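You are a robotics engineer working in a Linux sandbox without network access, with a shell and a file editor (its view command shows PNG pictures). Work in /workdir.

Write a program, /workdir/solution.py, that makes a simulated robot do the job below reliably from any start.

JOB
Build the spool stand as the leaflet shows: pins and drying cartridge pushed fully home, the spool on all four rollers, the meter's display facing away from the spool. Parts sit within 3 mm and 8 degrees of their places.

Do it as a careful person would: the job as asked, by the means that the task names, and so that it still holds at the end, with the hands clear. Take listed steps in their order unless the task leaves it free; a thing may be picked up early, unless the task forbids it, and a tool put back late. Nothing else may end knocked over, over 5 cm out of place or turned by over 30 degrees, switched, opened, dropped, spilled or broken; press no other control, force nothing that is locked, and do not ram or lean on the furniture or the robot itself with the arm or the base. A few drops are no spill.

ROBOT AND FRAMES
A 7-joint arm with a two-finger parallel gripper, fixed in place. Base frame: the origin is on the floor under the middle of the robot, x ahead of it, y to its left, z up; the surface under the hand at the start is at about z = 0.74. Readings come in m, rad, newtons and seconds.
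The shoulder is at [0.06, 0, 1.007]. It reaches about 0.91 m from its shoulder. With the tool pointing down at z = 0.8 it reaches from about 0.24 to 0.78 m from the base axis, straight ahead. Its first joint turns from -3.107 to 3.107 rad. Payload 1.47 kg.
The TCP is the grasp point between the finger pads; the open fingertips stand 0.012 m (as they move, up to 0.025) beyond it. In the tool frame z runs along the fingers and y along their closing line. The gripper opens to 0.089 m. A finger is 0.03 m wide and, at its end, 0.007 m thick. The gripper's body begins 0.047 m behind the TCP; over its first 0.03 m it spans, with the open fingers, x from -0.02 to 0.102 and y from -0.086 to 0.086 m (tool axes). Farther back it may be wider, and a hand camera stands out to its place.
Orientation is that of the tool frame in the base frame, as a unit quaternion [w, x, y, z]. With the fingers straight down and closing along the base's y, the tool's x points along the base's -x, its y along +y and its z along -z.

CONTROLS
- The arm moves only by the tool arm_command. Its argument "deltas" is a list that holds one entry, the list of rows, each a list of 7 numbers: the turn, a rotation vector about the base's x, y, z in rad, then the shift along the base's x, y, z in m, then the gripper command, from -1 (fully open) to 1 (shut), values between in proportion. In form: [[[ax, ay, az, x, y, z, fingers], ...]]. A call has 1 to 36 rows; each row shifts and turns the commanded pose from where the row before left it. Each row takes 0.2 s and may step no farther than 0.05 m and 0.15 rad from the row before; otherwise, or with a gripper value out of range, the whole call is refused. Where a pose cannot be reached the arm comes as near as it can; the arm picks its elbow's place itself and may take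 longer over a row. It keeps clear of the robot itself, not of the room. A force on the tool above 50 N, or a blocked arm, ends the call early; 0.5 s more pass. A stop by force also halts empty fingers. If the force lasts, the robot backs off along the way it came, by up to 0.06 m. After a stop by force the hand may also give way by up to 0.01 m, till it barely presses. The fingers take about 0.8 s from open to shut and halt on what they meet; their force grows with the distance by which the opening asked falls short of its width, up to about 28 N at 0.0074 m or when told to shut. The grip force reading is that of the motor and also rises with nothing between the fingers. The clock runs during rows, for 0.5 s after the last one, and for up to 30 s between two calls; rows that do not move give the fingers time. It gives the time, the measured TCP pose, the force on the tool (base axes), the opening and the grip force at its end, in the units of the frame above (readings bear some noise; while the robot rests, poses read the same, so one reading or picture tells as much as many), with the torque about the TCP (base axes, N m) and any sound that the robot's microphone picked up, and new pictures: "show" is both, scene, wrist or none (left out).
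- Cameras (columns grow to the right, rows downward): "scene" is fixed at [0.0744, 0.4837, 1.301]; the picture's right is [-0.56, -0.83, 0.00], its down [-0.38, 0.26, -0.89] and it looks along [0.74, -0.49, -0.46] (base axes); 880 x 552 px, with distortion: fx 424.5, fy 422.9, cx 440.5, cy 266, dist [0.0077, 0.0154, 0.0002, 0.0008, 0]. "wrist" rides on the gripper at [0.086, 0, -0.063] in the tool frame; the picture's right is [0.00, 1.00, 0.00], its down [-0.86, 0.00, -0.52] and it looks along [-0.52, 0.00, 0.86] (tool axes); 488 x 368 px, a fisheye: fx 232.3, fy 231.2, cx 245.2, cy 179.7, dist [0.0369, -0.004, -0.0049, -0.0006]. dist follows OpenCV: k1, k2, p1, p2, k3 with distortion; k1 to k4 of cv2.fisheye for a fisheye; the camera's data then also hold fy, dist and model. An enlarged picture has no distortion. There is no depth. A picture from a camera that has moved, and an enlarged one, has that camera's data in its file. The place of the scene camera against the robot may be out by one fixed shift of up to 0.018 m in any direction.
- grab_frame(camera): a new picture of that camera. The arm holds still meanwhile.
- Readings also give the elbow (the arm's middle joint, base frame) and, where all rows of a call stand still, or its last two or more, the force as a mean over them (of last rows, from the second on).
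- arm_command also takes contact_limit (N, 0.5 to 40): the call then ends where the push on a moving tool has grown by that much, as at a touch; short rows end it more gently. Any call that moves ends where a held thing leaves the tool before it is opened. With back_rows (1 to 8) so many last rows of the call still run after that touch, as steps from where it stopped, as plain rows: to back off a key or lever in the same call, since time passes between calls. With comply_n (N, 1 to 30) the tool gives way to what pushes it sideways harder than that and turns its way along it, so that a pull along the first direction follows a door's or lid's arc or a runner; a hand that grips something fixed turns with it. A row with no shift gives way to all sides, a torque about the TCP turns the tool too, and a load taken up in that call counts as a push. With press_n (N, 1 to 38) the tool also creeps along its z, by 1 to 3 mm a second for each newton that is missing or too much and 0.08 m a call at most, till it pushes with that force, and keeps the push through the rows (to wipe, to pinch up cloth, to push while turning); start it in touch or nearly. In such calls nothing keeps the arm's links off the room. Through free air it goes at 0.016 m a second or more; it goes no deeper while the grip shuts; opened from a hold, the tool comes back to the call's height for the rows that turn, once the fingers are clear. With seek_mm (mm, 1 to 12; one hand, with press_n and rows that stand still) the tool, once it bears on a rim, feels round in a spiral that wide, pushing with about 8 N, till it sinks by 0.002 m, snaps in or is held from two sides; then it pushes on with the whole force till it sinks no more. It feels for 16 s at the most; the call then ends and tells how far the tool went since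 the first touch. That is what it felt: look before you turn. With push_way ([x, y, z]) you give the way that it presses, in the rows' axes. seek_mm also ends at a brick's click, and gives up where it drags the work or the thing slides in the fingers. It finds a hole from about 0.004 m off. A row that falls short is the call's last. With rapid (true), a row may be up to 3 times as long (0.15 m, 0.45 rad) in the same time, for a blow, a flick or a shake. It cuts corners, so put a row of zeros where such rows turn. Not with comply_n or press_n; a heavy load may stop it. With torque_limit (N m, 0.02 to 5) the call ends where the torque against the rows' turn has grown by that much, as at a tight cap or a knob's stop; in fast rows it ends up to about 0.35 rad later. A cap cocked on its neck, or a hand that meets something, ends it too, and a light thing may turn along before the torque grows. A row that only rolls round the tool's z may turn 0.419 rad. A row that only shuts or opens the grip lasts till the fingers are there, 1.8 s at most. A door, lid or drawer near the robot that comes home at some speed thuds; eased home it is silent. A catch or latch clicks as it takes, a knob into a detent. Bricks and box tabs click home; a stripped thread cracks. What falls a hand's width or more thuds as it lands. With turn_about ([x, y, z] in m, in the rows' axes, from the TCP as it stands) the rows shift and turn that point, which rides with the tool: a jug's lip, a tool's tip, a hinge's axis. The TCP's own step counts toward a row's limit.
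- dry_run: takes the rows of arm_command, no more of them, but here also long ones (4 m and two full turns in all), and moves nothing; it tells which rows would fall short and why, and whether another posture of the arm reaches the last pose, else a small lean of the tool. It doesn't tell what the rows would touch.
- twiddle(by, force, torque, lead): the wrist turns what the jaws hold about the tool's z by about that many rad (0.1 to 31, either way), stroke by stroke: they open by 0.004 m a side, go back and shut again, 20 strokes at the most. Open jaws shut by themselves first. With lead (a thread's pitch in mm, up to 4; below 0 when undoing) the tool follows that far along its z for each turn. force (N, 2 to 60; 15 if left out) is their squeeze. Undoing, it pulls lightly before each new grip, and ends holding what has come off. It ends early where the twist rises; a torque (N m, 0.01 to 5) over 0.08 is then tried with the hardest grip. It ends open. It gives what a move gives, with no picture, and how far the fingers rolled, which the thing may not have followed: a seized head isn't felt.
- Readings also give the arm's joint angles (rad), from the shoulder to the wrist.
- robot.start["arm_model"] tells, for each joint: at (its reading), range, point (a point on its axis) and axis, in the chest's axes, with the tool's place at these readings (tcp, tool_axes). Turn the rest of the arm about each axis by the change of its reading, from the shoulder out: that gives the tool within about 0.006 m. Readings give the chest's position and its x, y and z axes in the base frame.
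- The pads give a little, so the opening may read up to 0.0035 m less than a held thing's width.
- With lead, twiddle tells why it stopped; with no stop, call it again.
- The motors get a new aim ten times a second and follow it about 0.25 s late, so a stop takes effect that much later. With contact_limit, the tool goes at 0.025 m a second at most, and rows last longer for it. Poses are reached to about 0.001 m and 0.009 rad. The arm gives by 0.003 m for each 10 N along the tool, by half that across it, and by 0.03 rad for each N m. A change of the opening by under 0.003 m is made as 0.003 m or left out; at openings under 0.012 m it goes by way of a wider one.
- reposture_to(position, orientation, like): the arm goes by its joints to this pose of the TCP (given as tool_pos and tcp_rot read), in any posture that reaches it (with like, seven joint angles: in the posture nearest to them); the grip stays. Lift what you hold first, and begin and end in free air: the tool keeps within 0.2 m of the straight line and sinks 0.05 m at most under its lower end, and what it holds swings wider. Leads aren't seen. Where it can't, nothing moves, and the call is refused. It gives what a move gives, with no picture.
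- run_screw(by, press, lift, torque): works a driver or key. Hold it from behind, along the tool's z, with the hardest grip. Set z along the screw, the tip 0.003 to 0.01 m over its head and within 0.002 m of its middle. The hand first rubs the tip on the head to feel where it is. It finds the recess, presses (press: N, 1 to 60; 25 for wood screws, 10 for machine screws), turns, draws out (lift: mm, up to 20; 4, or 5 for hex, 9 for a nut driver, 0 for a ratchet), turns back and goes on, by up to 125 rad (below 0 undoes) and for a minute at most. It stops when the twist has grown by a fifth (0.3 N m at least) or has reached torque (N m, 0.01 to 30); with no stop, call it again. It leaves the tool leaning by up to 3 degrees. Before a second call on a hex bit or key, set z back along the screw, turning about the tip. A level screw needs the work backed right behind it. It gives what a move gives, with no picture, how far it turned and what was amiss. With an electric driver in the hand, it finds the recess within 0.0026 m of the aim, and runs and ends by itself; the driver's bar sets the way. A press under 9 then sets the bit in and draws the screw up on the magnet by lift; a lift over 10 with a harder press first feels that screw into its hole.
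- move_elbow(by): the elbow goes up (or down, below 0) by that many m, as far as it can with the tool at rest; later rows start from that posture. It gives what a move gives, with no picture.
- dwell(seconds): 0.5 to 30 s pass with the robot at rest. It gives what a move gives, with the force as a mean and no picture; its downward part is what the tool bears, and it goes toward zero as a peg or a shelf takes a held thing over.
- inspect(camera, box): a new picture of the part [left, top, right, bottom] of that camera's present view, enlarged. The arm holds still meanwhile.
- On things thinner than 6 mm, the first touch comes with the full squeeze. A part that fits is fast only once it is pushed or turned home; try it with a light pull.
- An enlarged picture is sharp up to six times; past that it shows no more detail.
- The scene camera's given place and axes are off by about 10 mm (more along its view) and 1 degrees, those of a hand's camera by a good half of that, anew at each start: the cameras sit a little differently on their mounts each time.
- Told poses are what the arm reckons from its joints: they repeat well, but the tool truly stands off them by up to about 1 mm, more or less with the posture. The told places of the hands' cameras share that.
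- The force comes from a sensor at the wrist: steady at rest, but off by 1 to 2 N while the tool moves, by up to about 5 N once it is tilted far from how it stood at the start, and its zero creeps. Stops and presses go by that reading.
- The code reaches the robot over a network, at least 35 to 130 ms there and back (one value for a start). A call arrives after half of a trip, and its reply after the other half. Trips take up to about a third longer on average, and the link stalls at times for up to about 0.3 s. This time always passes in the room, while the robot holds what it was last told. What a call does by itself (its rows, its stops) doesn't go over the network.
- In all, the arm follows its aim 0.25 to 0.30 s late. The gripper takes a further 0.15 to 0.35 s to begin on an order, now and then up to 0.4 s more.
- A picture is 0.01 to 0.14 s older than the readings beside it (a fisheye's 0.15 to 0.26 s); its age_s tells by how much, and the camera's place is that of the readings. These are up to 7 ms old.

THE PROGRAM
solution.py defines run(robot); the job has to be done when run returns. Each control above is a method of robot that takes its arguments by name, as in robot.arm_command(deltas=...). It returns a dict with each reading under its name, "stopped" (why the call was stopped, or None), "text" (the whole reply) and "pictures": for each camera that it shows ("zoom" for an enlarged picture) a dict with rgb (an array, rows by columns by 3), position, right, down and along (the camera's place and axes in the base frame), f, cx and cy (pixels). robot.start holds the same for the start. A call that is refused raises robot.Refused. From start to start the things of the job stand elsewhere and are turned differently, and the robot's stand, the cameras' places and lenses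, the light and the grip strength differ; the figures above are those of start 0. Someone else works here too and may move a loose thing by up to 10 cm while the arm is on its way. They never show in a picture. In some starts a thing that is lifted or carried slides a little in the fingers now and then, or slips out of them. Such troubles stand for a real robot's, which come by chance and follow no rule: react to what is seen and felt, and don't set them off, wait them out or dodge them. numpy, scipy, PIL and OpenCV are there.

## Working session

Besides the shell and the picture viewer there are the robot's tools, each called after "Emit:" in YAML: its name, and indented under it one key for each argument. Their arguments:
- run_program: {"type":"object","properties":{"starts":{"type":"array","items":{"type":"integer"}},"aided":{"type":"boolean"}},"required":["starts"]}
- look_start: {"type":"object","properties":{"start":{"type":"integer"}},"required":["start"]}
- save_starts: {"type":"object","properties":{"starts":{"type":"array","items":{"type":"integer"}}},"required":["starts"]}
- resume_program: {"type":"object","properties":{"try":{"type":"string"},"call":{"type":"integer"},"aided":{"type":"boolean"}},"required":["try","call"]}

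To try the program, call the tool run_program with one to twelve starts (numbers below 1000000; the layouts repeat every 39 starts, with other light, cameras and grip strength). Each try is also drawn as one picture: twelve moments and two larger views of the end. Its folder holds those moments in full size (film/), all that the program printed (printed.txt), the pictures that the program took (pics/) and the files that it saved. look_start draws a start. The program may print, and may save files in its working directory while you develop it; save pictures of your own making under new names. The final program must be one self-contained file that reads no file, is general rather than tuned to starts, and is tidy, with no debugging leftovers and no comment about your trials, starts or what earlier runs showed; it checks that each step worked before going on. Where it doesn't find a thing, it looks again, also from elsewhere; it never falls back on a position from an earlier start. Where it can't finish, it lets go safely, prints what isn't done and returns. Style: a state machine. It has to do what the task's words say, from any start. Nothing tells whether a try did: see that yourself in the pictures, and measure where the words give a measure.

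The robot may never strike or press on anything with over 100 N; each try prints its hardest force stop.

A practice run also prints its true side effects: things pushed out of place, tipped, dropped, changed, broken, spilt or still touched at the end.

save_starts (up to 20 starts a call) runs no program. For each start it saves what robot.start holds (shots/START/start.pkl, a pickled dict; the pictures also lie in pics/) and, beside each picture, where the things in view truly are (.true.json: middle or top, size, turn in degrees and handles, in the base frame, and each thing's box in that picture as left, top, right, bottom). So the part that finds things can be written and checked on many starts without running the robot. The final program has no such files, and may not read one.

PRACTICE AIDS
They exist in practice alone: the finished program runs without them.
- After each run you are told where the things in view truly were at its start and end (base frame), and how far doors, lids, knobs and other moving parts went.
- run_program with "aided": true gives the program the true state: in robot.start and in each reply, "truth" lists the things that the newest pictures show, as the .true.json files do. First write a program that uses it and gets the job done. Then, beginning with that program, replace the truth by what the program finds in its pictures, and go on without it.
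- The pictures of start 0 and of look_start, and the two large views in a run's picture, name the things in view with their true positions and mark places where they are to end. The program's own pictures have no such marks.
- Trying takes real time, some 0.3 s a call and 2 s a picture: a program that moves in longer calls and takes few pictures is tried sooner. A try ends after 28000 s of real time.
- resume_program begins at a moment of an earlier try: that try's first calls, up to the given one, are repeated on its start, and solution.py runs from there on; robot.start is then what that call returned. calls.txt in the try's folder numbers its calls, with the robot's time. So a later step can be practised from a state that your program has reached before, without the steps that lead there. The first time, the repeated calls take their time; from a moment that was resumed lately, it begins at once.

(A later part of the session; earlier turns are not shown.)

```bash
cd /workdir; cat src/h_job.py; cat build.py dev/trace.py dev/tr.sh dev/ed.py dev/rv.py dev/ims.py
```

```text
# ---------------------------------------------------------------- the job

HOVER = 0.025


class Job:
    """A state machine: each state is a method that returns the next one."""

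    def __init__(self, robot):
        self.arm = Arm(robot)
        self.eyes = Eyes(self.arm)
        self.world = World(self.arm.chain)
        self.step = self.thing = self.grip = self.target = self.held = None
        self.tries = Counter()

    def run(self):
        state = self.locate
        while state:
            state = state()

    def again(self, what, most):
        """Counts an attempt at something within the present step; tells whether it is still allowed."""
        key = (what, self.step and self.step.name)
        self.tries[key] += 1
        return self.tries[key] <= most

    @property
    def kind(self):
        return self.step.kind

    @property
    def way(self):
        """The direction in which the present part goes into its seat."""
        return self.world.goal(self.step)[:3, 0] if self.kind.pushed else -Z

    # ------------------------------------------------------------ moving and looking

    def travel(self, goal):
        arm = self.arm
        load = None if self.held is None else (self.kind.shape, self.held)
        path = None if goal is None else self.world.route(arm.aim, arm.joints[6], goal, arm.opening, load)
        if path is None or not arm.move(*path[:-1]):
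            return False
        arm.raise_elbow()
        if max(apart(arm.tool, path[-2])) > 0.03:
            arm.aim = arm.tool
            return False
        return apart(arm.aim, goal)[0] < MM or arm.move(goal, contact_limit=8)

    def face(self, point, distance, yaws=(0, -1, 1, -2, 2), suits=lambda eye: True):
        """Aims the camera at a point, from a side (yaws count from straight out) with a free line of sight."""
        poses = [viewpoint(point, heading(point) + yaw, tilt, distance) for yaw in yaws for tilt in (0, 0.26, 0.52, 0.78)]
        poses = [T for T in poses if suits(eye := apply(T, MOUNT[:3, 3])) and not self.world.hides(point, eye)]
        return self.travel(self.world.cheapest(poses, self.arm.opening, lambda T: np.zeros(3))[0])

    def overviews(self, middle, turns):
        """Pictures of the table from high up, round about a point."""
        views = []
        radius = norm(middle[:2])
        outward = math.atan((radius - max(0.47, radius - 0.14)) / 0.46)
        for yaw in heading(middle) + np.array(turns):
            point = np.array([radius * math.cos(yaw), radius * math.sin(yaw), TABLE])
            if self.travel(viewpoint(point, yaw, 0.54 + outward, 0.46 / math.cos(outward))):
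                views.append(self.eyes.frame())
        return views

    def carried(self, view):
        return [] if self.held is None else [(self.kind.shape, view.tool @ self.held)]

    def sight_base(self, view, reach=0.008):
        """Brings the base's pose up to date from a picture, if it is still about where it was."""
        world = self.world
        fit = best_fit([view], BASE, fan(flat(world.base), 2, 2), spread([4, 4, 0.5], [0.15, 0.15, 1.5]), reach,
                       world.built()[1:] + self.carried(view), keep=2)
        if fit.score > GOOD_FIT:
            world.base = fit.T
        return fit.score > GOOD_FIT

    def sight_part(self, views, kind, T, others):
        """A part's pose from pictures, if it is about where it is expected; else None."""
        fit = best_fit(views, kind.shape, [T], doubt(kind, T, 2, 1.5), 0.006, others)
        return kind.like(fit.T, T) if fit.score > GOOD_FIT else None

    def sight_held(self, view):
        """Brings the held part's pose in the hand up to date from a picture; it may have slid between the pads."""
        kind, T, axes = self.kind, view.tool @ self.held, view.tool[:3, :3]
        others = self.world.built()
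        fit = best_fit([view], kind.shape, [T], doubt(kind, T, [0.7, 0.3, 1.2], [0.7, 1, 0.7], axes), 0.002, others)
        if fit.score < SURE_FIT + 0.1:
            loose = doubt(kind, T, [6, 0.5, 6], [1.5, 8, 1.5], axes)
            slid = best_fit([view], kind.shape, fan(T, 48, 8, axes[:, 1]), loose, 0.02, others)
            fit = slid if slid.score > fit.score + 0.1 else fit
        if fit.score > GOOD_FIT:
            self.held = inv(view.tool) @ kind.like(fit.T, T)
        return fit.score > GOOD_FIT

    def sight_seat(self, view):
        """Brings up to date what the present part is fitted to: the base, or for the cartridge the spool."""
        if self.kind is not CARTRIDGE:
            return self.sight_base(view)
        world = self.world
        T = self.sight_part([view], SPOOL, world.base @ world.seated["spool"], self.carried(view))
        if T is not None:
            world.seated["spool"] = inv(world.base) @ T
        return T is not None

    def seat_view(self, margin):
        part = self.arm.tool @ self.held if self.held is not None else self.world.goal(self.step)
        ends = part[:3, 3], self.world.goal(self.step)[:3, 3]
        return self.eyes.zoom(np.mean(ends, axis=0), self.kind.shape.radius + margin + norm(ends[1] - ends[0]) / 2)

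    def holding(self):
        return abs(self.arm.opening - self.grip.width) < 0.005

    def tool_short_of_seat(self, distance):
        goal = self.kind.like(self.world.goal(self.step), self.arm.aim @ self.held)
        return moved(goal @ inv(self.held), -self.way * distance)

    def way_left(self):
        """How far the held part still is from its seat, along its way in."""
        return (self.world.goal(self.step)[:3, 3] - apply(self.arm.tool, self.held[:3, 3])) @ self.way

    # ------------------------------------------------------------ states: finding things

    def locate(self):
        """Rises into the working posture and looks for the base."""
        arm, world = self.arm, self.world
        views = [View(p, table_gain(p["rgb"], self.eyes.gain)) for p in arm.robot.start["pictures"].values()]
        patches = [(area, *point) for view in views for point, area in blobs(view, [BLUE], 15) if area > 3000]
        middle = np.array(max(patches)[1:]) if patches else arm.tool[:3, 3]
        middle = np.r_[unit(middle[:2]) * np.clip(norm(middle[:2]), 0.45, 0.7), TABLE]
        high = viewpoint(np.r_[unit(middle[:2]) * 0.47, TABLE], heading(middle), 0.54, 0.46)
        arm.reposture(high, arm.chain.solve(high))
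        for yaw in (0, -0.6, 0.6, -1.2, 1.2):
            world.base = find_base(self.overviews(middle, [yaw]), [])
            if world.base is not None:
                return self.calibrate
        return self.give_up

    def calibrate(self):
        """Views the base from several sides to learn how the camera sits on the hand."""
        middle = self.world.base[:3, 3] + Z * 0.02
        views = [self.eyes.zoom(middle, 0.14) for yaw in (-2, -0.7, 0.7, 2) if self.face(middle, 0.3, [yaw])]
        base = self.eyes.calibrate(views, self.world.base)
        if base is None:
            return self.locate if self.again("calibrate", 3) else self.give_up
        self.world.base = base
        return self.survey

    def survey(self):
        """Looks over the whole table: finds the base again, and every part that is still to be fitted."""
        world = self.world
        if not self.again("survey", 6):
            return self.give_up
        wide = self.tries["survey", self.step and self.step.name] > 2
        views = self.overviews(world.base[:3, 3], (0.9, 0.45, 0, -0.45, -0.9) if wide else (0.5, 0, -0.5))
        base = find_base(views, self.carried(views[0])) if views else None
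        if base is None or (table := map_table(views)) is None:
            return self.survey
        world.table, world.bare_spots, leaflet = table
        world.leaflet = world.leaflet if leaflet is None else leaflet
        if apart(base, world.base)[0] > 0.004 or apart(base, world.base)[1] > 0.04:
            world.base = base
        for kind in KINDS:
            self.take_stock(kind, views)
        return self.choose if self.held is None else self.carry

    def take_stock(self, kind, views):
        """Forgets the parts of a kind that are gone from their places, and looks closely at new ones."""
        world = self.world
        screens = [] if world.leaflet is None else [(LEAFLET, world.leaflet)]
        spots = [(point, view) for view in views for point, area in blobs(view, kind.tones, kind.stored.height)
                 if kind.areas[0] < area < kind.areas[1] and world.over_table(point, -0.02)
                 and view.shows(point[None], screens + self.carried(view))[0]]
        near = 0.01 + 0.6 * kind.shape.radius
        world.loose = [thing for thing in world.loose if thing.kind is not kind
                       or any(norm((point - thing.T[:3, 3])[:2]) < near for point, _ in spots)]
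        wanted = sum(step.kind is kind and step.name not in world.seated for step in STEPS)
        wanted -= self.held is not None and self.kind is kind
        tried = []
        for point, view in sorted(spots, key=lambda spot: (-sum(norm(p - spot[0]) < near for p, _ in spots),
                                                           norm(spot[0] - spot[1].eye))):
            parts = world.built()[1:] + [(thing.kind.shape, thing.T) for thing in world.loose]
            if sum(thing.kind is kind for thing in world.loose) >= wanted or len(tried) > wanted + 3:
                break
            if all(norm(point - p) > near for p in tried) and view.shows(point[None], parts)[0]:
                tried.append(point)
                self.examine(kind, point)

    def examine(self, kind, point):
        """Looks closely for a part near a point, and notes it if it is there."""
        world = self.world
        if not self.face(point, 0.24 + kind.shape.radius):
            return
        views = [self.eyes.zoom(point, 0.025 + 1.3 * kind.shape.radius)]
        floors = [TABLE] + [TABLE + PLATE_Z * MM] * world.over_base(point)
        thing = identify(views, kind, point, floors, world.built() + self.carried(views[0]))
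        if thing and kind is METER:
            point, face = thing.T[:3, 3], thing.T[:3, 1]
            if not self.face(point, 0.22, np.arange(-2.8, 2.9, 0.4), lambda eye: abs(unit(eye - point) @ face) > 0.48):
                return
            views.append(self.eyes.zoom(point, 0.04))
            thing = identify(views, kind, point, floors, world.built())
            if thing and not display_agrees(views[1], thing.T):
                thing.T = thing.T @ level((0, 0, 0), math.pi)
        if thing and all(apart(thing.T, T)[0] > 0.008 for shape, T in world.solids() if shape is kind.shape):
            world.loose.append(thing)

    # ------------------------------------------------------------ states: taking a part

    def choose(self):
        """Takes up the leaflet's next step, and picks the part and the grip for it."""
        world = self.world
        self.step = next((step for step in STEPS if step.name not in world.seated), None)
        if self.step is None:
            return self.park
        goal = world.goal(self.step)
        things = [thing for thing in world.loose if thing.kind is self.kind]
        plans = [(*world.grasping(thing, goal), thing) for thing in things]
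        if not plans or min(plan[2] for plan in plans) == math.inf:
            world.loose = [thing for thing in world.loose if thing not in things]
            return self.survey
        self.grip, self.target, _, self.thing = min(plans, key=lambda plan: plan[2] + apart(plan[3].T, goal)[0])
        return self.reach

    def reach(self):
        """Goes to just short of the part and looks at it again."""
        arm, thing = self.arm, self.thing
        arm.set_opening(self.grip.width + JAW_ROOM)
        if not self.again("reach", 10):
            return self.give_up
        if self.travel(backed(self.target, STAND_OFF)):
            view = self.eyes.zoom(thing.T[:3, 3], 0.012 + 1.2 * thing.kind.shape.radius)
            fit = refit([view], thing, self.world.built(), 0.012)
            if fit.score > GOOD_FIT:
                T = thing.kind.like(fit.T, thing.T)
                distance, turned = apart(T, thing.T)
                self.target, thing.T = T @ inv(thing.T) @ self.target, T
                return self.grasp if distance < 0.005 and turned < 0.08 else self.choose
        self.world.loose.remove(thing)
        return self.survey

    def grasp(self):
        """Closes on the part and lifts it out."""
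        arm, thing = self.arm, self.thing
        self.world.loose.remove(thing)
        arm.move(backed(self.target, STAND_OFF - 0.005), self.target, step=0.015, contact_limit=4)
        if apart(arm.tool, self.target)[0] < 0.003:
            arm.set_opening(0)
            if self.holding():
                self.held = inv(self.target) @ thing.T
                self.world.empty_holders += thing.holder()
                arm.shift(Z * 0.04, step=0.01)
                return self.carry
            arm.set_opening(self.grip.width + JAW_ROOM)
        arm.move(backed(arm.aim, STAND_OFF), step=0.015)
        return self.survey

    def lost(self):
        """The part has left the fingers: looks for it."""
        print(f"The {self.kind.name} slipped out of the fingers.")
        self.held = None
        self.arm.set_opening(self.grip.width + JAW_ROOM)
        self.arm.shift(Z * 0.03)
        return self.survey

    # ------------------------------------------------------------ states: fitting a part

    def carry(self):
        """Brings the part over its seat and looks at both."""
        kind, world = self.kind, self.world
        if not self.holding():
            return self.lost
        if not self.again("carry", 8):
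            return self.give_up
        home = world.placing(kind, world.goal(self.step), self.held, self.grip.width)[0]
        if home is None:
            return self.set_down
        if not self.travel(moved(home, Z * HOVER - self.way * (kind.entry + 0.008 * kind.pushed))) or not self.holding():
            return self.carry
        view = self.seat_view(0.05)
        if not self.sight_held(view):
            return self.set_down if self.holding() else self.lost
        return self.align if self.sight_seat(view) else self.survey

    def align(self):
        """Holds the part just before its seat and measures both once more."""
        self.arm.move(self.tool_short_of_seat(self.kind.entry + 0.005), step=0.015, contact_limit=5)
        if not self.holding():
            return self.lost
        view = self.seat_view(0.02)
        if self.sight_held(view) and self.sight_seat(view):
            return self.slide_in if self.kind.pushed else self.lower_in
        self.arm.shift(Z * HOVER)
        return self.carry

    def lower_in(self):
        """Lowers the part into its seat; where it stops on the rim, feels round for the opening."""
        arm, kind = self.arm, self.kind
        arm.move(self.tool_short_of_seat(kind.entry + 0.002), step=0.002)
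        if not arm.move(self.tool_short_of_seat(kind.entry - 0.003), step=0.001, contact_limit=5):
            arm.seek(-Z, 6, 3)
        for force in (3, 10, 20):
            if 0.001 < self.way_left() < kind.entry - 0.002:
                arm.shift(-Z * (self.way_left() + 0.002 + force * 0.0003), step=0.002, contact_limit=force)
        if not self.holding():
            return self.lost
        view = self.seat_view(0.02)
        self.sight_seat(view)
        self.sight_held(view)
        if self.way_left() < 0.0025:
            return self.release
        arm.shift(Z * (kind.entry + HOVER - self.way_left()), step=0.01)
        return self.carry

    def slide_in(self):
        """Pushes the part in from the side in stages, watching that what takes it is not pushed away."""
        arm, kind = self.arm, self.kind
        arm.move(self.tool_short_of_seat(kind.entry + 0.002))
        left = kind.entry
        for stage in (kind.entry - 0.011, 0.003, -0.0005, -0.001):
            arm.move(self.tool_short_of_seat(stage), step=0.004, contact_limit=6)
            if not self.holding():
                return self.lost
            view = self.seat_view(0.02)
            self.sight_seat(view)
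            self.sight_held(view)
            left = self.way_left()
            if left < 0.0005 or left > stage + 0.004:
                break
        if left < kind.entry / 2:
            return self.release
        arm.move(moved(arm.aim, -self.way * (kind.entry - left + 0.008)), step=0.005)
        arm.shift(Z * HOVER)
        return self.carry

    def release(self):
        arm = self.arm
        arm.set_opening(self.grip.width + JAW_ROOM)
        self.held = None
        arm.move(backed(arm.aim, 0.015), backed(arm.aim, STAND_OFF), step=0.015)
        return self.check

    def check(self):
        """Looks whether the part sits where it belongs."""
        world, kind = self.world, self.kind
        world.seated[self.step.name] = inv(world.base) @ world.goal(self.step)
        view = self.seat_view(0.02)
        self.sight_seat(view)
        goal = world.goal(self.step)
        T = self.sight_part([view], kind, goal, world.built(self.step))
        del world.seated[self.step.name]
        if T is None:
            return self.survey
        distance, turned = apart(T, goal)
        if distance < 0.002 and turned < 0.09:
            world.seated[self.step.name] = inv(world.base) @ T
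            print(f"Fitted: {self.step.name}, {distance / MM:.1f} mm and {math.degrees(turned):.1f} degrees off.")
        else:
            world.loose.append(Thing(kind, T))
        return self.choose

    def set_down(self):
        return self.give_up

    # ------------------------------------------------------------ states: ending

    def park(self):
        self.arm.shift(Z * 0.08)
        missing = [step.name for step in STEPS if step.name not in self.world.seated]
        print("Not done: " + ", ".join(missing) + "." if missing else "The spool stand is built.")

    def give_up(self):
        return self.park


def run(robot):
    Job(robot).run()
import glob,sys
src=''.join(open(f).read() for f in sorted(glob.glob('/workdir/src/*.py'))).rstrip()+'\n'
open('/workdir/dev/core.py','w').write(src)
a=sys.argv[1:]
if a and a[0]=='final': open('/workdir/solution.py','w').write(src)
if a and a[0]=='dev':   # build.py dev [step names to skip ...] [file.py to append]
    src+=open('/workdir/dev/trace.py').read()+f"SKIP={[x for x in a[1:] if not x.endswith('.py')]!r}\n"+''.join(open(x).read() for x in a[1:] if x.endswith('.py'))
    open('/workdir/solution.py','w').write(src)


# ================= development trace =================
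import pickle as _pk, time as _tm, sys as _sys, traceback as _tb
np.set_printoptions(suppress=True,precision=3,linewidth=170)
_F=[None]; _IMS=[]
def _log(*a):
    if _F[0] is None: _F[0]=open('trace.txt','w')
    print(*a,file=_F[0],flush=True)
def _show(T): return f"{np.round(T[:3,3]*1e3,1)} {np.round(Rotation.from_matrix(T[:3,:3]).as_euler('xyz',True),1)}"
_NAMES={id(BASE):'base',**{id(k.shape):k.name for k in KINDS}}
def _note(f,tag):
    v=f.views[0]; im=np.clip(v.rgb,0,255).astype(np.uint8); o=Outline(v,f.shape,f.T,f.others)
    for u,a,b in zip(o.pixels,o.rim,o.outer):
        cv2.circle(im,tuple(np.round(u*16).astype(int).tolist()),12,(255,0,255) if b else (255,255,0) if a else (0,255,255),-1,cv2.LINE_AA,4)
    n=_NAMES[id(f.shape)]; _IMS.append((f"{n} {f.score:.2f}",cv2.imencode('.jpg',im)[1]))
    _log(f"   #{len(_IMS)-1} {tag} {n}",_show(f.T),'d',np.round(change(f.guess,f.T)*1e3,1),'m%.2f s%.2f c%.2f seen%.2f = %.2f'%(f.match,f.sharp,f.colour,f.seen,f.score))
    return f
_bf,_id,_send,_dl,_mt,_rf=best_fit,identify,Arm.send,display_agrees,map_table,refit
_Q=[0]
def best_fit(*a,**k):
    f=_bf(*a,**k); return f if _Q[0] else _note(f,_sys._getframe(1).f_code.co_name)
def refit(v,thing,*a):
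    f=_rf(v,thing,*a)
    if _Q[0]: _Q.append((f,thing))
    return f
def identify(*a,**k):
    _Q[:]=[1]; r=_id(*a,**k); L=sorted(_Q[1:],key=lambda p:-p[0].score-.1*p[1].settled); _Q[:]=[0]
    _note(L[0][0],'identify'); _log('     settled',L[0][1].settled,'stored',L[0][1].stored,'others',[(round(f.score,2),round(f.T[2,3]*1e3-740)) for f,t in L[1:5]]); return r
def display_agrees(view,T):
    side=np.sign(apply(inv(T),view.eye)[1]); face=np.array([(x,7*side,z) for x in np.linspace(-10,10,15) for z in np.linspace(0,10,8)])*MM
    r=_dl(view,T); _log('   display',r,side,sample(view.tone(BLACK),view.project(apply(T,face))[None]).mean()); _IMS.append(('disp',cv2.imencode('.jpg',np.clip(view.rgb,0,255).astype(np.uint8))[1])); return r
def map_table(views):
    r=_mt(views); _log('   leaflet',None if r is None or r[-1] is None else _show(r[-1]))
    for v in views: _IMS.append(('frame',cv2.imencode('.jpg',np.clip(v.rgb,0,255).astype(np.uint8))[1]))
    return r
_vw=Eyes.view; _PICS=[]
def _v(self,picture):
    v=_vw(self,picture); _PICS.append((_N[0],len(_IMS),{k:(cv2.imencode('.png',x)[1] if k=='rgb' else x) for k,x in picture.items()},self.gain,self.mount_error,{k:self.arm.reading[k] for k in('tool_pos','opening')})); return v
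Eyes.view=_v
def _s(self,steps,**k):
    ok=_send(self,steps,**k); R=self.reading; e=change(self.aim,self.tool)*1e3
    extra=[l for l in R['text'].split('\n') if l.split(':')[0] not in('time','tool_pos','tcp_rot','force','mean force','moment','opening','grip_force','joint angles','elbow','chest position','chest axes',"joints allow a turn about the tool's z of",'truth') and 'as much as was asked' not in l]
    _log('  c%d t%.0f'%(_N[0],R['time']),len(steps),np.round(self.tool[:3,3]*1e3,1),'e',np.round(e[:3],1),'%.0f'%norm(e[3:]),'F',R['force'],'w%.1f'%(R['opening']*1e3),'q3 %.1f q7 %.1f'%(self.joints[2],self.joints[6]),'' if ok else 'STOP',*extra)
    return ok
Arm.send=_s
_N=[0]
class _Count:
    def __init__(s,r): s._r=r
    def __getattr__(s,n):
        f=getattr(s._r,n)
        if n in('start','Refused'): return f
        def g(**k):
            _N[0]+=1; return f(**k)
        return g
def run(robot):
    job=Job(_Count(robot)); state=job.locate; snaps={}; t0=_tm.time()
    try:
        while state:
            _log(f"== {state.__name__} {job.step and job.step.name} c{_N[0]} cpu{_tm.process_time():.0f} real{_tm.time()-t0:.0f}"+(f" held {_show(job.held)}" if job.held is not None else ''))
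            if state.__name__=='choose':
                for s in STEPS:
                    if any(s.name.startswith(x) for x in SKIP): job.world.seated.setdefault(s.name,s.seat)
            state=state()
    finally:
        _pk.dump(_IMS,open('ims.pkl','wb')); _pk.dump(_PICS,open('views.pkl','wb'))
#!/bin/bash
# tr.sh [run prefix|-] [from-regex] [to-regex]
if [ "$1" = "-" ] || [ -z "$1" ]; then d=$(ls -d /workdir/runs/* | tail -1); else d=$(ls -d /workdir/runs/$1* | head -1); fi
awk -v a="${2:-.}" -v b="${3:-ZZZZ}" 'f&&$0~b{exit} $0~a{f=1} f' $d/trace.txt | sed -E 's/ q3 [-0-9.]+//; s/ cpu[0-9]+ real[0-9]+//; s/ +/ /g; s/\[ /[/g; s/ \]/]/g' | cut -c1-${W:-260}
def sub(p,a,b):
    p='/workdir/'+p; s=open(p).read(); assert a in s,(p,a); open(p,'w').write(s.replace(a,b))
def cut(p,a,b,new):
    p='/workdir/'+p; s=open(p).read(); i=s.index(a); j=s.index(b,i) if b else len(s); open(p,'w').write(s[:i]+new+s[j:])
A,B,C,D,E,F,G,H=['src/'+n+'.py' for n in 'a_geometry b_shapes c_vision d_arm e_parts f_world g_eyes h_job'.split()]
import sys,pickle,glob
sys.path.insert(0,'/workdir/dev')
from core import *
from mont import mont
np.set_printoptions(suppress=True,precision=2,linewidth=170)
def show(T): return f"{np.round(T[:3,3]*1e3,1)} {np.round(Rotation.from_matrix(T[:3,:3]).as_euler('xyz',True),1)}"
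def P(x,y,z,rx=0,ry=0,rz=0): return pose(Rotation.from_euler('xyz',[rx,ry,rz],True).as_matrix(),np.array([x,y,z])*MM)
class Run:
    def __init__(s,r):
        s.d=sorted(glob.glob('/workdir/runs/*'))[-1] if r=='-' else glob.glob('/workdir/runs/%s*'%r)[0]
        s.L=pickle.load(open(s.d+'/views.pkl','rb'))
    def at(s,i):
        c,n,p,g,m,r=s.L[i]; p=dict(p); p['rgb']=cv2.imdecode(p['rgb'],1); return View(p,g,m,r)
    def idx(s,k): return max(i for i,e in enumerate(s.L) if e[1]<=k)
    def view(s,k): return s.at(s.idx(k))
def draw(v,shape,T,others=(),k=3,crop=True):
    im=cv2.resize(np.clip(v.rgb,0,255).astype(np.uint8),None,fx=k,fy=k,interpolation=cv2.INTER_CUBIC); o=Outline(v,shape,T,others)
    u=(o.pixels+.5)*k-.5
    for p,b in zip(u,o.outer): cv2.circle(im,tuple(np.round(p*16).astype(int).tolist()),16,(255,0,255) if b else (0,255,255),-1,cv2.LINE_AA,4)
    if crop:
        c=(u.min(0)+u.max(0))/2; h=int((u.max(0)-u.min(0)).max()*.6); im=cv2.getRectSubPix(im,(2*h,2*h),tuple(c.tolist()))
    return im
import sys,pickle,glob,cv2
sys.path.insert(0,'/workdir/dev')
from mont import mont
d=sorted(glob.glob('/workdir/runs/*'))[-1] if sys.argv[1]=='-' else glob.glob('/workdir/runs/%s*'%sys.argv[1])[0]
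L=pickle.load(open(d+'/ims.pkl','rb')); cols=int(sys.argv[2])
idx=eval(sys.argv[3]) if len(sys.argv)>3 and sys.argv[3]!='-' else range(len(L))
mont([cv2.imdecode(L[i][1],1) for i in idx],cols,'/workdir/dev/a.png',[f"{i} {L[i][0]}" for i in idx],int(sys.argv[4]) if len(sys.argv)>4 else 300)
```

```bash
cd /workdir; W=200 dev/tr.sh 021 "== choose guide" "== choose meter" | head -130
```

```text
== choose guide c258
== reach meter c258
 c259 t501 1 [388.3 -33.4 873.4] e [-1.6 2.3 -3.7] 10 F [-0.4, -0.1, -0.8] w26.8 q7 1.8 
 c260 t504 15 [598. -399.4 872.6] e [-1.6 2.3 -4.5] 13 F [-0.7, 0.0, -0.7] w26.8 q7 1.7 
 c261 t507 3 [598.5 -399.1 825.8] e [-1.1 2.6 -4.] 12 F [-0.6, -0.2, -0.3] w26.8 q7 1.7 
 #146 refit meter [601. -402.4 755.5] [0.1 0.5 -147.7] d [0.7 0.4 -1.1 17.8 1.8 -67.2] m0.97 s0.85 c1.00 seen1.00 = 1.35
== grasp meter c262
 c263 t510 6 [599.7 -400.3 775.4] e [-1.1 2.2 -3.3] 11 F [-0.4, -0.2, -0.5] w26.8 q7 1.7 
 c264 t512 5 [599.1 -400. 825.2] e [-1.3 2.7 -3.5] 11 F [-0.3, -0.1, -0.4] w26.8 q7 1.7 
== survey meter c264
 c265 t520 34 [406.6 141.8 1097.3] e [-0.8 2.4 -3.7] 15 F [0.0, -0.3, -0.2] w26.8 q7 0.3 
 c267 t522 2 [406.6 140.2 1101.5] e [-0.8 0.8 0.5] 4 F [0.0, -0.3, -0.3] w26.8 q7 0.3 
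 c269 t524 9 [423.9 -73.2 1101.1] e [-0.5 -0.2 0.1] 7 F [0.3, -0.6, -0.4] w26.8 q7 0.4 
 c272 t528 9 [337.3 -267.1 1101.4] e [-0.1 0.4 0.2] 6 F [0.3, -0.8, -0.8] w26.8 q7 0.2 
 #147 find_base base [464.3 -81.3 740.] [0. -0. -97.] d [11.1 11. -0. -0.2 -0.2 86.7] m0.74 s0.65 c0.88 seen1.00 = 1.09
 leaflet [730. 50. 740.] [0. 0. -92.]
 c275 t537 21 [513.2 -392.9 1101.2] e [0.1 -0.4 -0.1] 3 F [-0.4, 0.0, -0.4] w26.8 q7 1.8 
 c276 t545 6 [560.7 -429.5 916.6] e [-0.1 -0.5 0.2] 3 F [-0.3, -0.3, -0.3] w26.8 q7 1.8 
 #151 identify meter [600.5 -402.8 756.] [-0. -0. 32.4] d [0.6 -0.4 -0. 0. -0.1 -62.2] m1.25 s0.81 c1.00 seen1.00 = 1.31
 settled True stored False others [(np.float64(1.3), 16), (np.float64(1.14), 16), (np.float64(1.12), 16), (np.float64(1.12), 16)]
 c278 t556 35 [593.9 -376.9 915.8] e [0. -0.9 -0.6] 5 F [-0.3, 0.0, -0.4] w26.8 q7 -2.2 
 c279 t559 2 [594. -376. 880.1] e [0.1 0. -0.4] 5 F [-0.6, 0.0, -0.4] w26.8 q7 -2.2 
 #152 identify meter [599.9 -403. 755.9] [-0. 0. 32.5] d [0.1 -0.3 -0.5 -0.2 -0.1 8.3] m1.57 s0.75 c0.88 seen1.00 = 1.19
 settled True stored False others [(np.float64(1.28), 16), (np.float64(1.28), 16), (np.float64(1.16), 16), (np.float64(1.0), 16)]
 display False 1.0 0.26212975
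```

```bash
cd /workdir; W=210 dev/tr.sh 021 "== reach guide" "== choose guide" | head -60; W=210 dev/tr.sh 021 "display False" "== reach spool" | head -90
```

```text
== reach guide c241
 c242 t457 1 [526.8 -136.9 852.8] e [0.2 -0.6 0.1] 4 F [-0.3, -0.3, -0.7] w24.4 q7 1.2 
 c243 t460 10 [441.3 -387.1 869.] e [-0.4 -0.9 0.3] 10 F [-0.7, -0.7, -0.2] w24.4 q7 0.3 
 #134 refit guide [442. -385.7 781.5] [-0. -0. 101.6] d [0.3 0.6 -0. 0. -0.1 -80.] m1.36 s0.85 c1.00 seen0.91 = 1.34
== grasp guide c244
 c245 t463 6 [441.5 -385.6 818.6] e [-0.5 0.1 -0.1] 9 F [-0.5, -0.3, -0.4] w24.4 q7 0.3 
 c246 t464 1 [441.7 -385.8 818.9] e [-0.3 -0.1 0.2] 9 F [-0.6, -0.5, -0.6] w12.0 q7 0.3 
 c247 t466 6 [441.7 -386. 859.1] e [-0.3 -0.3 0.4] 7 F [-0.6, -0.4, -1.0] w12.0 q7 0.3 
== carry guide c247 held [-0. 0. 37.2] [-180. 0. -180.]
 c248 t469 12 [392.7 -44.3 863.1] e [-0.2 -0.6 0.2] 5 F [-0.6, -0.3, -0.7] w12.0 q7 1.7 
 #135 sight_held guide [393. -44.2 825.8] [-0.2 -0.1 84.9] d [0.1 -0. -0.1 -0.3 0.8 1.1] m1.13 s0.68 c0.57 seen0.85 = 0.97
 #136 sight_held guide [393. -44.9 824.5] [-0.2 -2. 85.] d [0.1 -0.7 -1.5 -107.1 10.6 3.] m1.28 s0.93 c0.57 seen0.85 = 1.22
 #137 sight_base base [467.7 -79.7 740.1] [0. -0. -95.1] d [0.7 0.7 0.1 -0. -0.3 32.9] m0.80 s0.85 c0.96 seen0.55 = 1.33
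== align guide c249 held [0.7 -0.1 38.6] [-179.9 1.8 179.8]
 c250 t472 3 [393.1 -41.3 844.7] e [-0.5 -0.3 0.4] 7 F [-0.5, -0.4, -0.7] w12.0 q7 1.7 
 #138 sight_held guide [393.3 -43.1 806.2] [-0.1 0.1 84.7] d [0.1 0. 0.1 -4.1 2.2 1.] m1.16 s0.93 c0.52 seen0.79 = 1.19
 #139 sight_held guide [393.4 -42. 805.1] [-0.3 1.1 84.5] d [0.1 1.1 -1. -20.8 0.6 -0.8] m1.39 s0.99 c0.57 seen0.87 = 1.27
 #140 sight_base base [467.5 -79.4 740.] [0. -0. -95.] d [-0.1 0.3 0. -0.2 -0.2 -32.8] m0.74 s0.82 c0.94 seen0.29 = 1.29
== lower_in guide c251 held [0.7 -0.2 38.5] [-179.8 1.6 179.7]
 c252 t474 3 [393.4 -41.5 841.4] e [0.2 -0.5 0.4] 7 F [-0.5, -0.2, -0.7] w12.0 q7 1.7 
 c253 t476 6 [393.3 -41.5 837.4] e [0.1 -0.5 0.] 7 F [-0.3, 0.0, -0.5] w12.0 q7 1.7 STOP
 c254 t494 3 [390.4 -37.7 827.1] e [-2.8 3.3 -10.3] 28 F [-0.2, -5.6, 5.8] w12.0 q7 1.7 the tool went since the first touch: [-0.0033, 0.0033, -0.0007]
 #141 sight_base base [464.5 -79.9 740.1] [0. -0. -96.7] d [-3.1 -0.5 0.1 -0.2 -0.2 -29.6] m0.51 s0.90 c0.97 seen0.24 = 1.38
 #142 sight_held guide [391. -39.8 789.3] [-0.8 0.8 83.7] d [0. 0.2 0.7 -2.6 -2.5 0.7] m1.00 s0.88 c0.49 seen0.68 = 1.12
 #143 sight_held guide [391. -40.5 788.] [-1.3 6.7 83.5] d [0. -0.6 -0.6 -106.8 -0.1 -2.9] m1.17 s0.92 c0.45 seen0.85 = 1.14
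== release guide c255 held [0.5 -0.3 37.9] [-180. 1.5 179.7]
 c256 t497 1 [390.2 -37.9 827.] e [-0.2 -0.2 -0.1] 3 F [-0.4, -0.3, -0.9] w24.0 q7 1.7 
 c257 t499 6 [388.5 -33.3 873.8] e [-1.4 2.4 -3.3] 10 F [-0.4, -0.3, -0.9] w24.0 q7 1.8 
== check guide c257
 #144 sight_base base [464.2 -79.8 739.8] [0. -0. -96.6] d [-0.3 0. -0.2 -0.5 -0.5 1.3] m0.64 s0.93 c1.00 seen0.20 = 1.43
 #145 sight_part guide [391.1 -41.3 787.9] [0. -0. -96.6] d [-0. -0.2 -0.3 -0.2 0.4 -0.6] m1.37 s0.92 c0.65 seen0.89 = 1.24
 display False 1.0 0.2624472
== choose None c51
== reach roller 1 c51
 c52 t148 1 [594.3 -375.7 881.2] e [0.6 0. 0.6] 6 F [-0.4, 0.0, 0.3] w42.0 q7 -2.5 
 c53 t152 16 [386.8 58. 881.1] e [-0.4 -0.2 0.5] 2 F [-0.3, 0.6, -0.1] w42.0 q7 -1.5 
 c54 t155 3 [387.2 57.9 830.9] e [0. -0.3 0.4] 3 F [-0.2, 0.3, 0.0] w42.0 q7 -1.5 
 #27 refit roller [387. 58.2 763.5] [-0. 0. 91.1] d [-0.2 -0.1 -0.1 -0.2 -0. 70.2] m1.24 s0.95 c1.00 seen0.92 = 1.45
== grasp roller 1 c55
 c56 t158 5 [387.1 58.4 780.5] e [0.1 0.2 0.] 3 F [-0.6, 0.3, 0.2] w42.0 q7 -1.4 
 c57 t160 1 [387.1 58.4 780.6] e [0.1 0.2 0.1] 3 F [-0.8, 0.4, 0.1] w29.5 q7 -1.4 
 c58 t162 6 [386.9 58.3 820.3] e [-0.1 0.1 -0.2] 3 F [-0.5, 0.3, -0.4] w29.5 q7 -1.5 
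== carry roller 1 c58 held [0. 0. 16.9] [180. 0. 0.]
 c59 t168 26 [454.5 -52.7 849.4] e [0.3 -0.6 0.8] 7 F [-0.5, 0.4, -0.1] w29.5 q7 1.5 
 #28 sight_held roller [454.5 -52.6 832.3] [-0.2 0.1 -92.8] d [0.1 0.1 -0.2 1.4 -0.1 0.1] m1.49 s0.76 c0.95 seen0.91 = 1.24
 #29 sight_held roller [454.6 -52.2 832.] [-0.2 -0. -92.8] d [0.1 0.5 -0.5 0. -0. 0.3] m1.49 s0.81 c0.97 seen0.91 = 1.30
 #30 sight_base base [468.5 -73.2 740.1] [0. -0. -92.8] d [0.4 0.2 0.1 -0.4 -0.3 -32.5] m1.16 s0.80 c1.00 seen0.90 = 1.30
== align roller 1 c60 held [-0.1 -0.1 17.1] [180. -0.1 -0.]
 c61 t170 3 [454.5 -52.4 829.2] e [0.1 -0.4 0.3] 6 F [-0.5, 0.3, -0.4] w29.5 q7 1.5 
 #31 sight_held roller [454.6 -52.3 812.1] [-0.3 -0.1 -92.7] d [0.1 -0. 0. -3.8 0.2 0.2] m1.51 s0.90 c1.00 seen0.90 = 1.40
 #32 sight_base base [468.4 -73.1 740.1] [0. -0.1 -92.9] d [-0.1 0.1 0.1 -1.1 -0.4 33.6] m0.72 s0.85 c1.00 seen0.28 = 1.35
== lower_in roller 1 c62 held [-0.1 -0.1 17.] [180. 0.1 -0.]
 c63 t172 3 [454.6 -52.1 826.1] e [0.2 -0.2 0.3] 6 F [-0.4, 0.4, -0.1] w29.5 q7 1.5 
 c64 t174 7 [454. -51.9 820.5] e [-0.3 0. -0.3] 6 F [-0.4, 0.3, -0.4] w29.5 q7 1.5 
 c65 t177 14 [454.2 -52.1 799.1] e [-0.1 -0.2 0.] 6 F [-0.4, 0.2, 0.1] w29.5 q7 1.5 STOP
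 #33 sight_base base [468.3 -73.4 740.2] [0. -0.1 -92.9] d [-0.2 -0.2 0.2 -1. -0.3 0.5] m0.43 s0.87 c0.89 seen0.14 = 1.32
 #34 sight_held roller [454.3 -52. 782.1] [-0.3 -0. -92.7] d [0. 0. 0.1 1.9 -0.1 0.3] m1.33 s0.95 c0.99 seen0.68 = 1.45
== release roller 1 c66 held [-0.1 -0.1 17.] [180. 0. -0.]
 c67 t179 1 [454.2 -52.1 799.1] e [-0.1 -0.2 0.] 6 F [-0.2, 0.2, 0.0] w41.5 q7 1.5 
 c68 t181 5 [454.1 -51.9 849.2] e [-0.2 0.1 0.1] 6 F [-0.7, 0.2, -0.1] w41.5 q7 1.5 
== check roller 1 c68
 #35 sight_base base [468.3 -73.1 740.2] [0. -0.1 -92.9] d [0.1 0.3 0.2 -1.4 -0.3 -0.1] m0.50 s0.92 c0.91 seen0.17 = 1.37
 #36 sight_part roller [454.3 -51.9 782.3] [0. -0. -92.8] d [-0.1 -0.1 -0. 0.9 -0. 1.5] m1.64 s0.96 c0.96 seen0.81 = 1.44
== choose roller 1 c69
== reach roller 2 c69
 c70 t182 1 [454.1 -52. 849.1] e [-0.2 0. 0.] 6 F [-0.5, 0.2, -0.1] w41.5 q7 1.5 
 c71 t184 7 [387. -195. 849.2] e [-0.1 -0.3 0.1] 6 F [-0.4, 0.5, -0.2] w41.5 q7 1.0 
 c72 t186 2 [386.9 -195. 830.5] e [-0.2 -0.3 0.] 6 F [-0.3, 0.4, -0.2] w41.5 q7 1.0 
 #37 refit roller [387. -194.4 763.4] [-0. -0. 92.2] d [-0.2 0.3 -0.2 0.1 0. -69.] m1.17 s0.93 c1.00 seen0.92 = 1.43
== grasp roller 2 c73
 c74 t189 5 [387.4 -194. 779.8] e [0.4 0.4 -0.6] 6 F [-0.4, 0.3, -0.2] w41.5 q7 1.0 
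 c75 t191 1 [387.4 -194. 779.9] e [0.4 0.4 -0.5] 7 F [-0.5, 0.5, -0.2] w29.5 q7 1.0 
 c76 t193 6 [387.4 -194.2 820.6] e [0.4 0.2 0.2] 6 F [-0.4, 0.3, -0.6] w29.5 q7 1.0 
== carry roller 2 c76 held [-0. -0. 16.9] [-180. -0. -180.]
 c77 t195 6 [452.7 -92.1 848.8] e [0.4 0.6 0.] 7 F [-0.5, 0.3, -0.4] w29.5 q7 1.4 
 #38 sight_held roller [452.7 -92.1 832.] [0.3 0.2 87.4] d [0.1 0.1 0.1 -1.3 0.1 0.1] m1.48 s0.76 c0.96 seen0.91 = 1.24
 #39 sight_held roller [452.8 -91.9 831.8] [0.3 0.7 87.4] d [0.2 0.2 -0. -11.2 0.5 0.7] m1.48 s0.79 c0.97 seen0.89 = 1.27
 #40 sight_base base [468.4 -73.1 740.1] [0. -0. -92.8] d [0.1 0. 0.1 -0.4 -0.4 0.7] m1.56 s0.86 c1.00 seen0.89 = 1.36
== align roller 2 c78 held [-0.1 -0.1 16.8] [-180. -0.1 180.]
 c79 t198 3 [452.4 -92.3 828.2] e [0.1 0.6 -0.4] 7 F [-0.3, 0.1, -0.5] w29.5 q7 1.4 
 #41 sight_held roller [452.4 -92.4 811.6] [0.3 0.4 87.4] d [0. -0.1 0.2 -4.6 0.2 0.4] m1.46 s0.87 c1.00 seen0.89 = 1.37
 #42 sight_base base [468.2 -73. 739.9] [0. -0. -92.9] d [-0.2 0.1 -0.1 -0.6 -0.7 -1.] m0.95 s0.84 c1.00 seen0.31 = 1.34
== lower_in roller 2 c80 held [0.1 -0.1 16.6] [-180. -0.3 180.]
 c81 t199 3 [452.6 -92.7 825.1] e [0.5 0. -0.2] 6 F [-0.5, 0.4, -0.4] w29.5 q7 1.4 
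 c82 t201 7 [452.8 -92.6 820.6] e [0.7 0.1 0.3] 6 F [-0.3, 0.4, -0.5] w29.5 q7 1.4 
 c83 t205 14 [452.2 -92.9 798.4] e [0.1 -0.2 0.1] 6 F [-1.0, 0.4, 0.3] w29.5 q7 1.4 STOP
 #43 sight_base base [468.3 -73.5 740.1] [0. -0. -92.9] d [0. -0.5 0.1 -0.7 -0.8 33.9] m0.39 s0.94 c0.79 seen0.15 = 1.33
 #44 sight_held roller [452.3 -93. 782.] [0. -0.1 87.4] d [-0. -0.1 0.2 2.8 -0.1 0.2] m1.26 s0.94 c1.00 seen0.67 = 1.44
== release roller 2 c84 held [0.2 -0.1 16.4] [-180. -0.2 180.]
 c85 t206 1 [452.3 -93. 798.4] e [0.2 -0.3 0.1] 6 F [-0.2, 0.4, -0.2] w41.5 q7 1.4 
 c86 t208 6 [452.7 -92.9 848.6] e [0.6 0.1 0.3] 6 F [-0.2, 0.3, -0.2] w41.5 q7 1.4 
== check roller 2 c86
 #45 sight_base base [468.4 -73.1 740.] [0. -0.1 -92.9] d [0.1 0.4 0. -1.2 -0.4 -33.6] m0.47 s0.90 c1.00 seen0.17 = 1.40
 #46 sight_part roller [452.5 -93.1 782.5] [0. 0.1 -92.7] d [0.1 -0.3 0.3 2.2 -0.1 2.3] m1.69 s0.95 c0.96 seen0.80 = 1.43
== choose roller 2 c87
== reach roller 3 c87
 c88 t210 1 [452.6 -92.9 848.4] e [0.5 0.1 0.1] 6 F [-0.3, 0.4, -0.3] w41.5 q7 1.4 
 c89 t215 26 [330.8 57.1 848.8] e [-0.1 -0.3 0.5] 8 F [-0.5, 0.4, -0.3] w41.5 q7 -1.4 
 c90 t217 2 [331.1 57.3 831.4] e [0.2 -0.1 0.9] 4 F [-0.5, 0.4, -0.2] w41.5 q7 -1.4 
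 #47 refit roller [330.9 57.6 763.5] [0. 0. 91.1] d [-0. 0.1 -0.1 -0.2 -0. -69.1] m1.22 s0.94 c1.00 seen0.92 = 1.44
== grasp roller 3 c91
 c92 t220 5 [331.3 57.3 781.1] e [0.4 -0.3 0.7] 5 F [-0.6, 0.4, -0.2] w41.5 q7 -1.4 
 c93 t222 1 [331.1 57.3 781.] e [0.2 -0.3 0.6] 5 F [-0.8, 0.3, -0.2] w30.0 q7 -1.4 
 c94 t223 6 [330.6 57.8 820.9] e [-0.3 0.2 0.5] 5 F [-0.2, 0.3, -0.6] w30.0 q7 -1.4 
== carry roller 3 c94 held [0. -0. 16.9] [-180. 0. 0.]
 c95 t228 26 [474.4 -22.5 848.2] e [0. -0.1 -0.4] 7 F [-0.7, 0.3, -0.8] w0.0 q7 0.6 STOP stopped in row 18: the held thing left the tool; the commanded pose is now the measured one
== carry roller 3 c95 held [0. -0. 16.9] [-180. 0. 0.]
== lost roller 3 c95 held [0. -0. 16.9] [-180. 0. 0.]
 c96 t229 1 [474.5 -22.7 848.] e [0.1 -0.3 -0.6] 7 F [-0.3, 0.1, -0.5] w42.4 q7 0.6 
 c97 t230 2 [474.2 -22.8 878.4] e [-0.2 -0.4 -0.2] 5 F [-0.5, 0.3, -0.3] w42.4 q7 0.6 
== survey roller 3 c97
 c98 t235 19 [406. 145.3 1100.1] e [0.2 -0.6 -0.6] 5 F [-0.3, 0.1, -0.2] w42.4 q7 -0.0 
 c100 t237 9 [426.2 -67. 1100.7] e [0.1 -0.4 -0.] 5 F [0.0, -0.3, -0.1] w42.4 q7 0.0 
 c102 t240 9 [341.9 -263.2 1100.9] e [-0.2 -0.5 0.2] 10 F [0.0, -0.5, -0.6] w42.4 q7 0.1 
 #48 find_base base [468.2 -74.1 739.8] [-0. 0. -92.7] d [3.1 9.1 -0.2 0. 0.2 -47.4] m1.22 s0.74 c0.96 seen1.00 = 1.22
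 leaflet [730. 60. 740.] [0. 0. -92.]
 c105 t247 15 [624.7 87. 1100.] e [-0.2 0.3 -0.5] 7 F [-0.6, 0.4, -0.7] w42.4 q7 0.1 
 c106 t255 6 [624.7 86.1 918.8] e [-0.2 -0.6 -0.3] 9 F [-0.6, 0.0, -0.4] w42.4 q7 0.1 
 #52 identify roller [579.8 78.7 755.] [-0. -0. 103.9] d [0.5 -1.1 -0. 0.2 0. 137.9] m0.76 s0.90 c0.93 seen1.00 = 1.37
 settled True stored False others [(np.float64(1.36), 15), (np.float64(1.16), 24), (np.float64(1.15), 24), (np.float64(0.45), 6)]
== choose roller 3 c107
```

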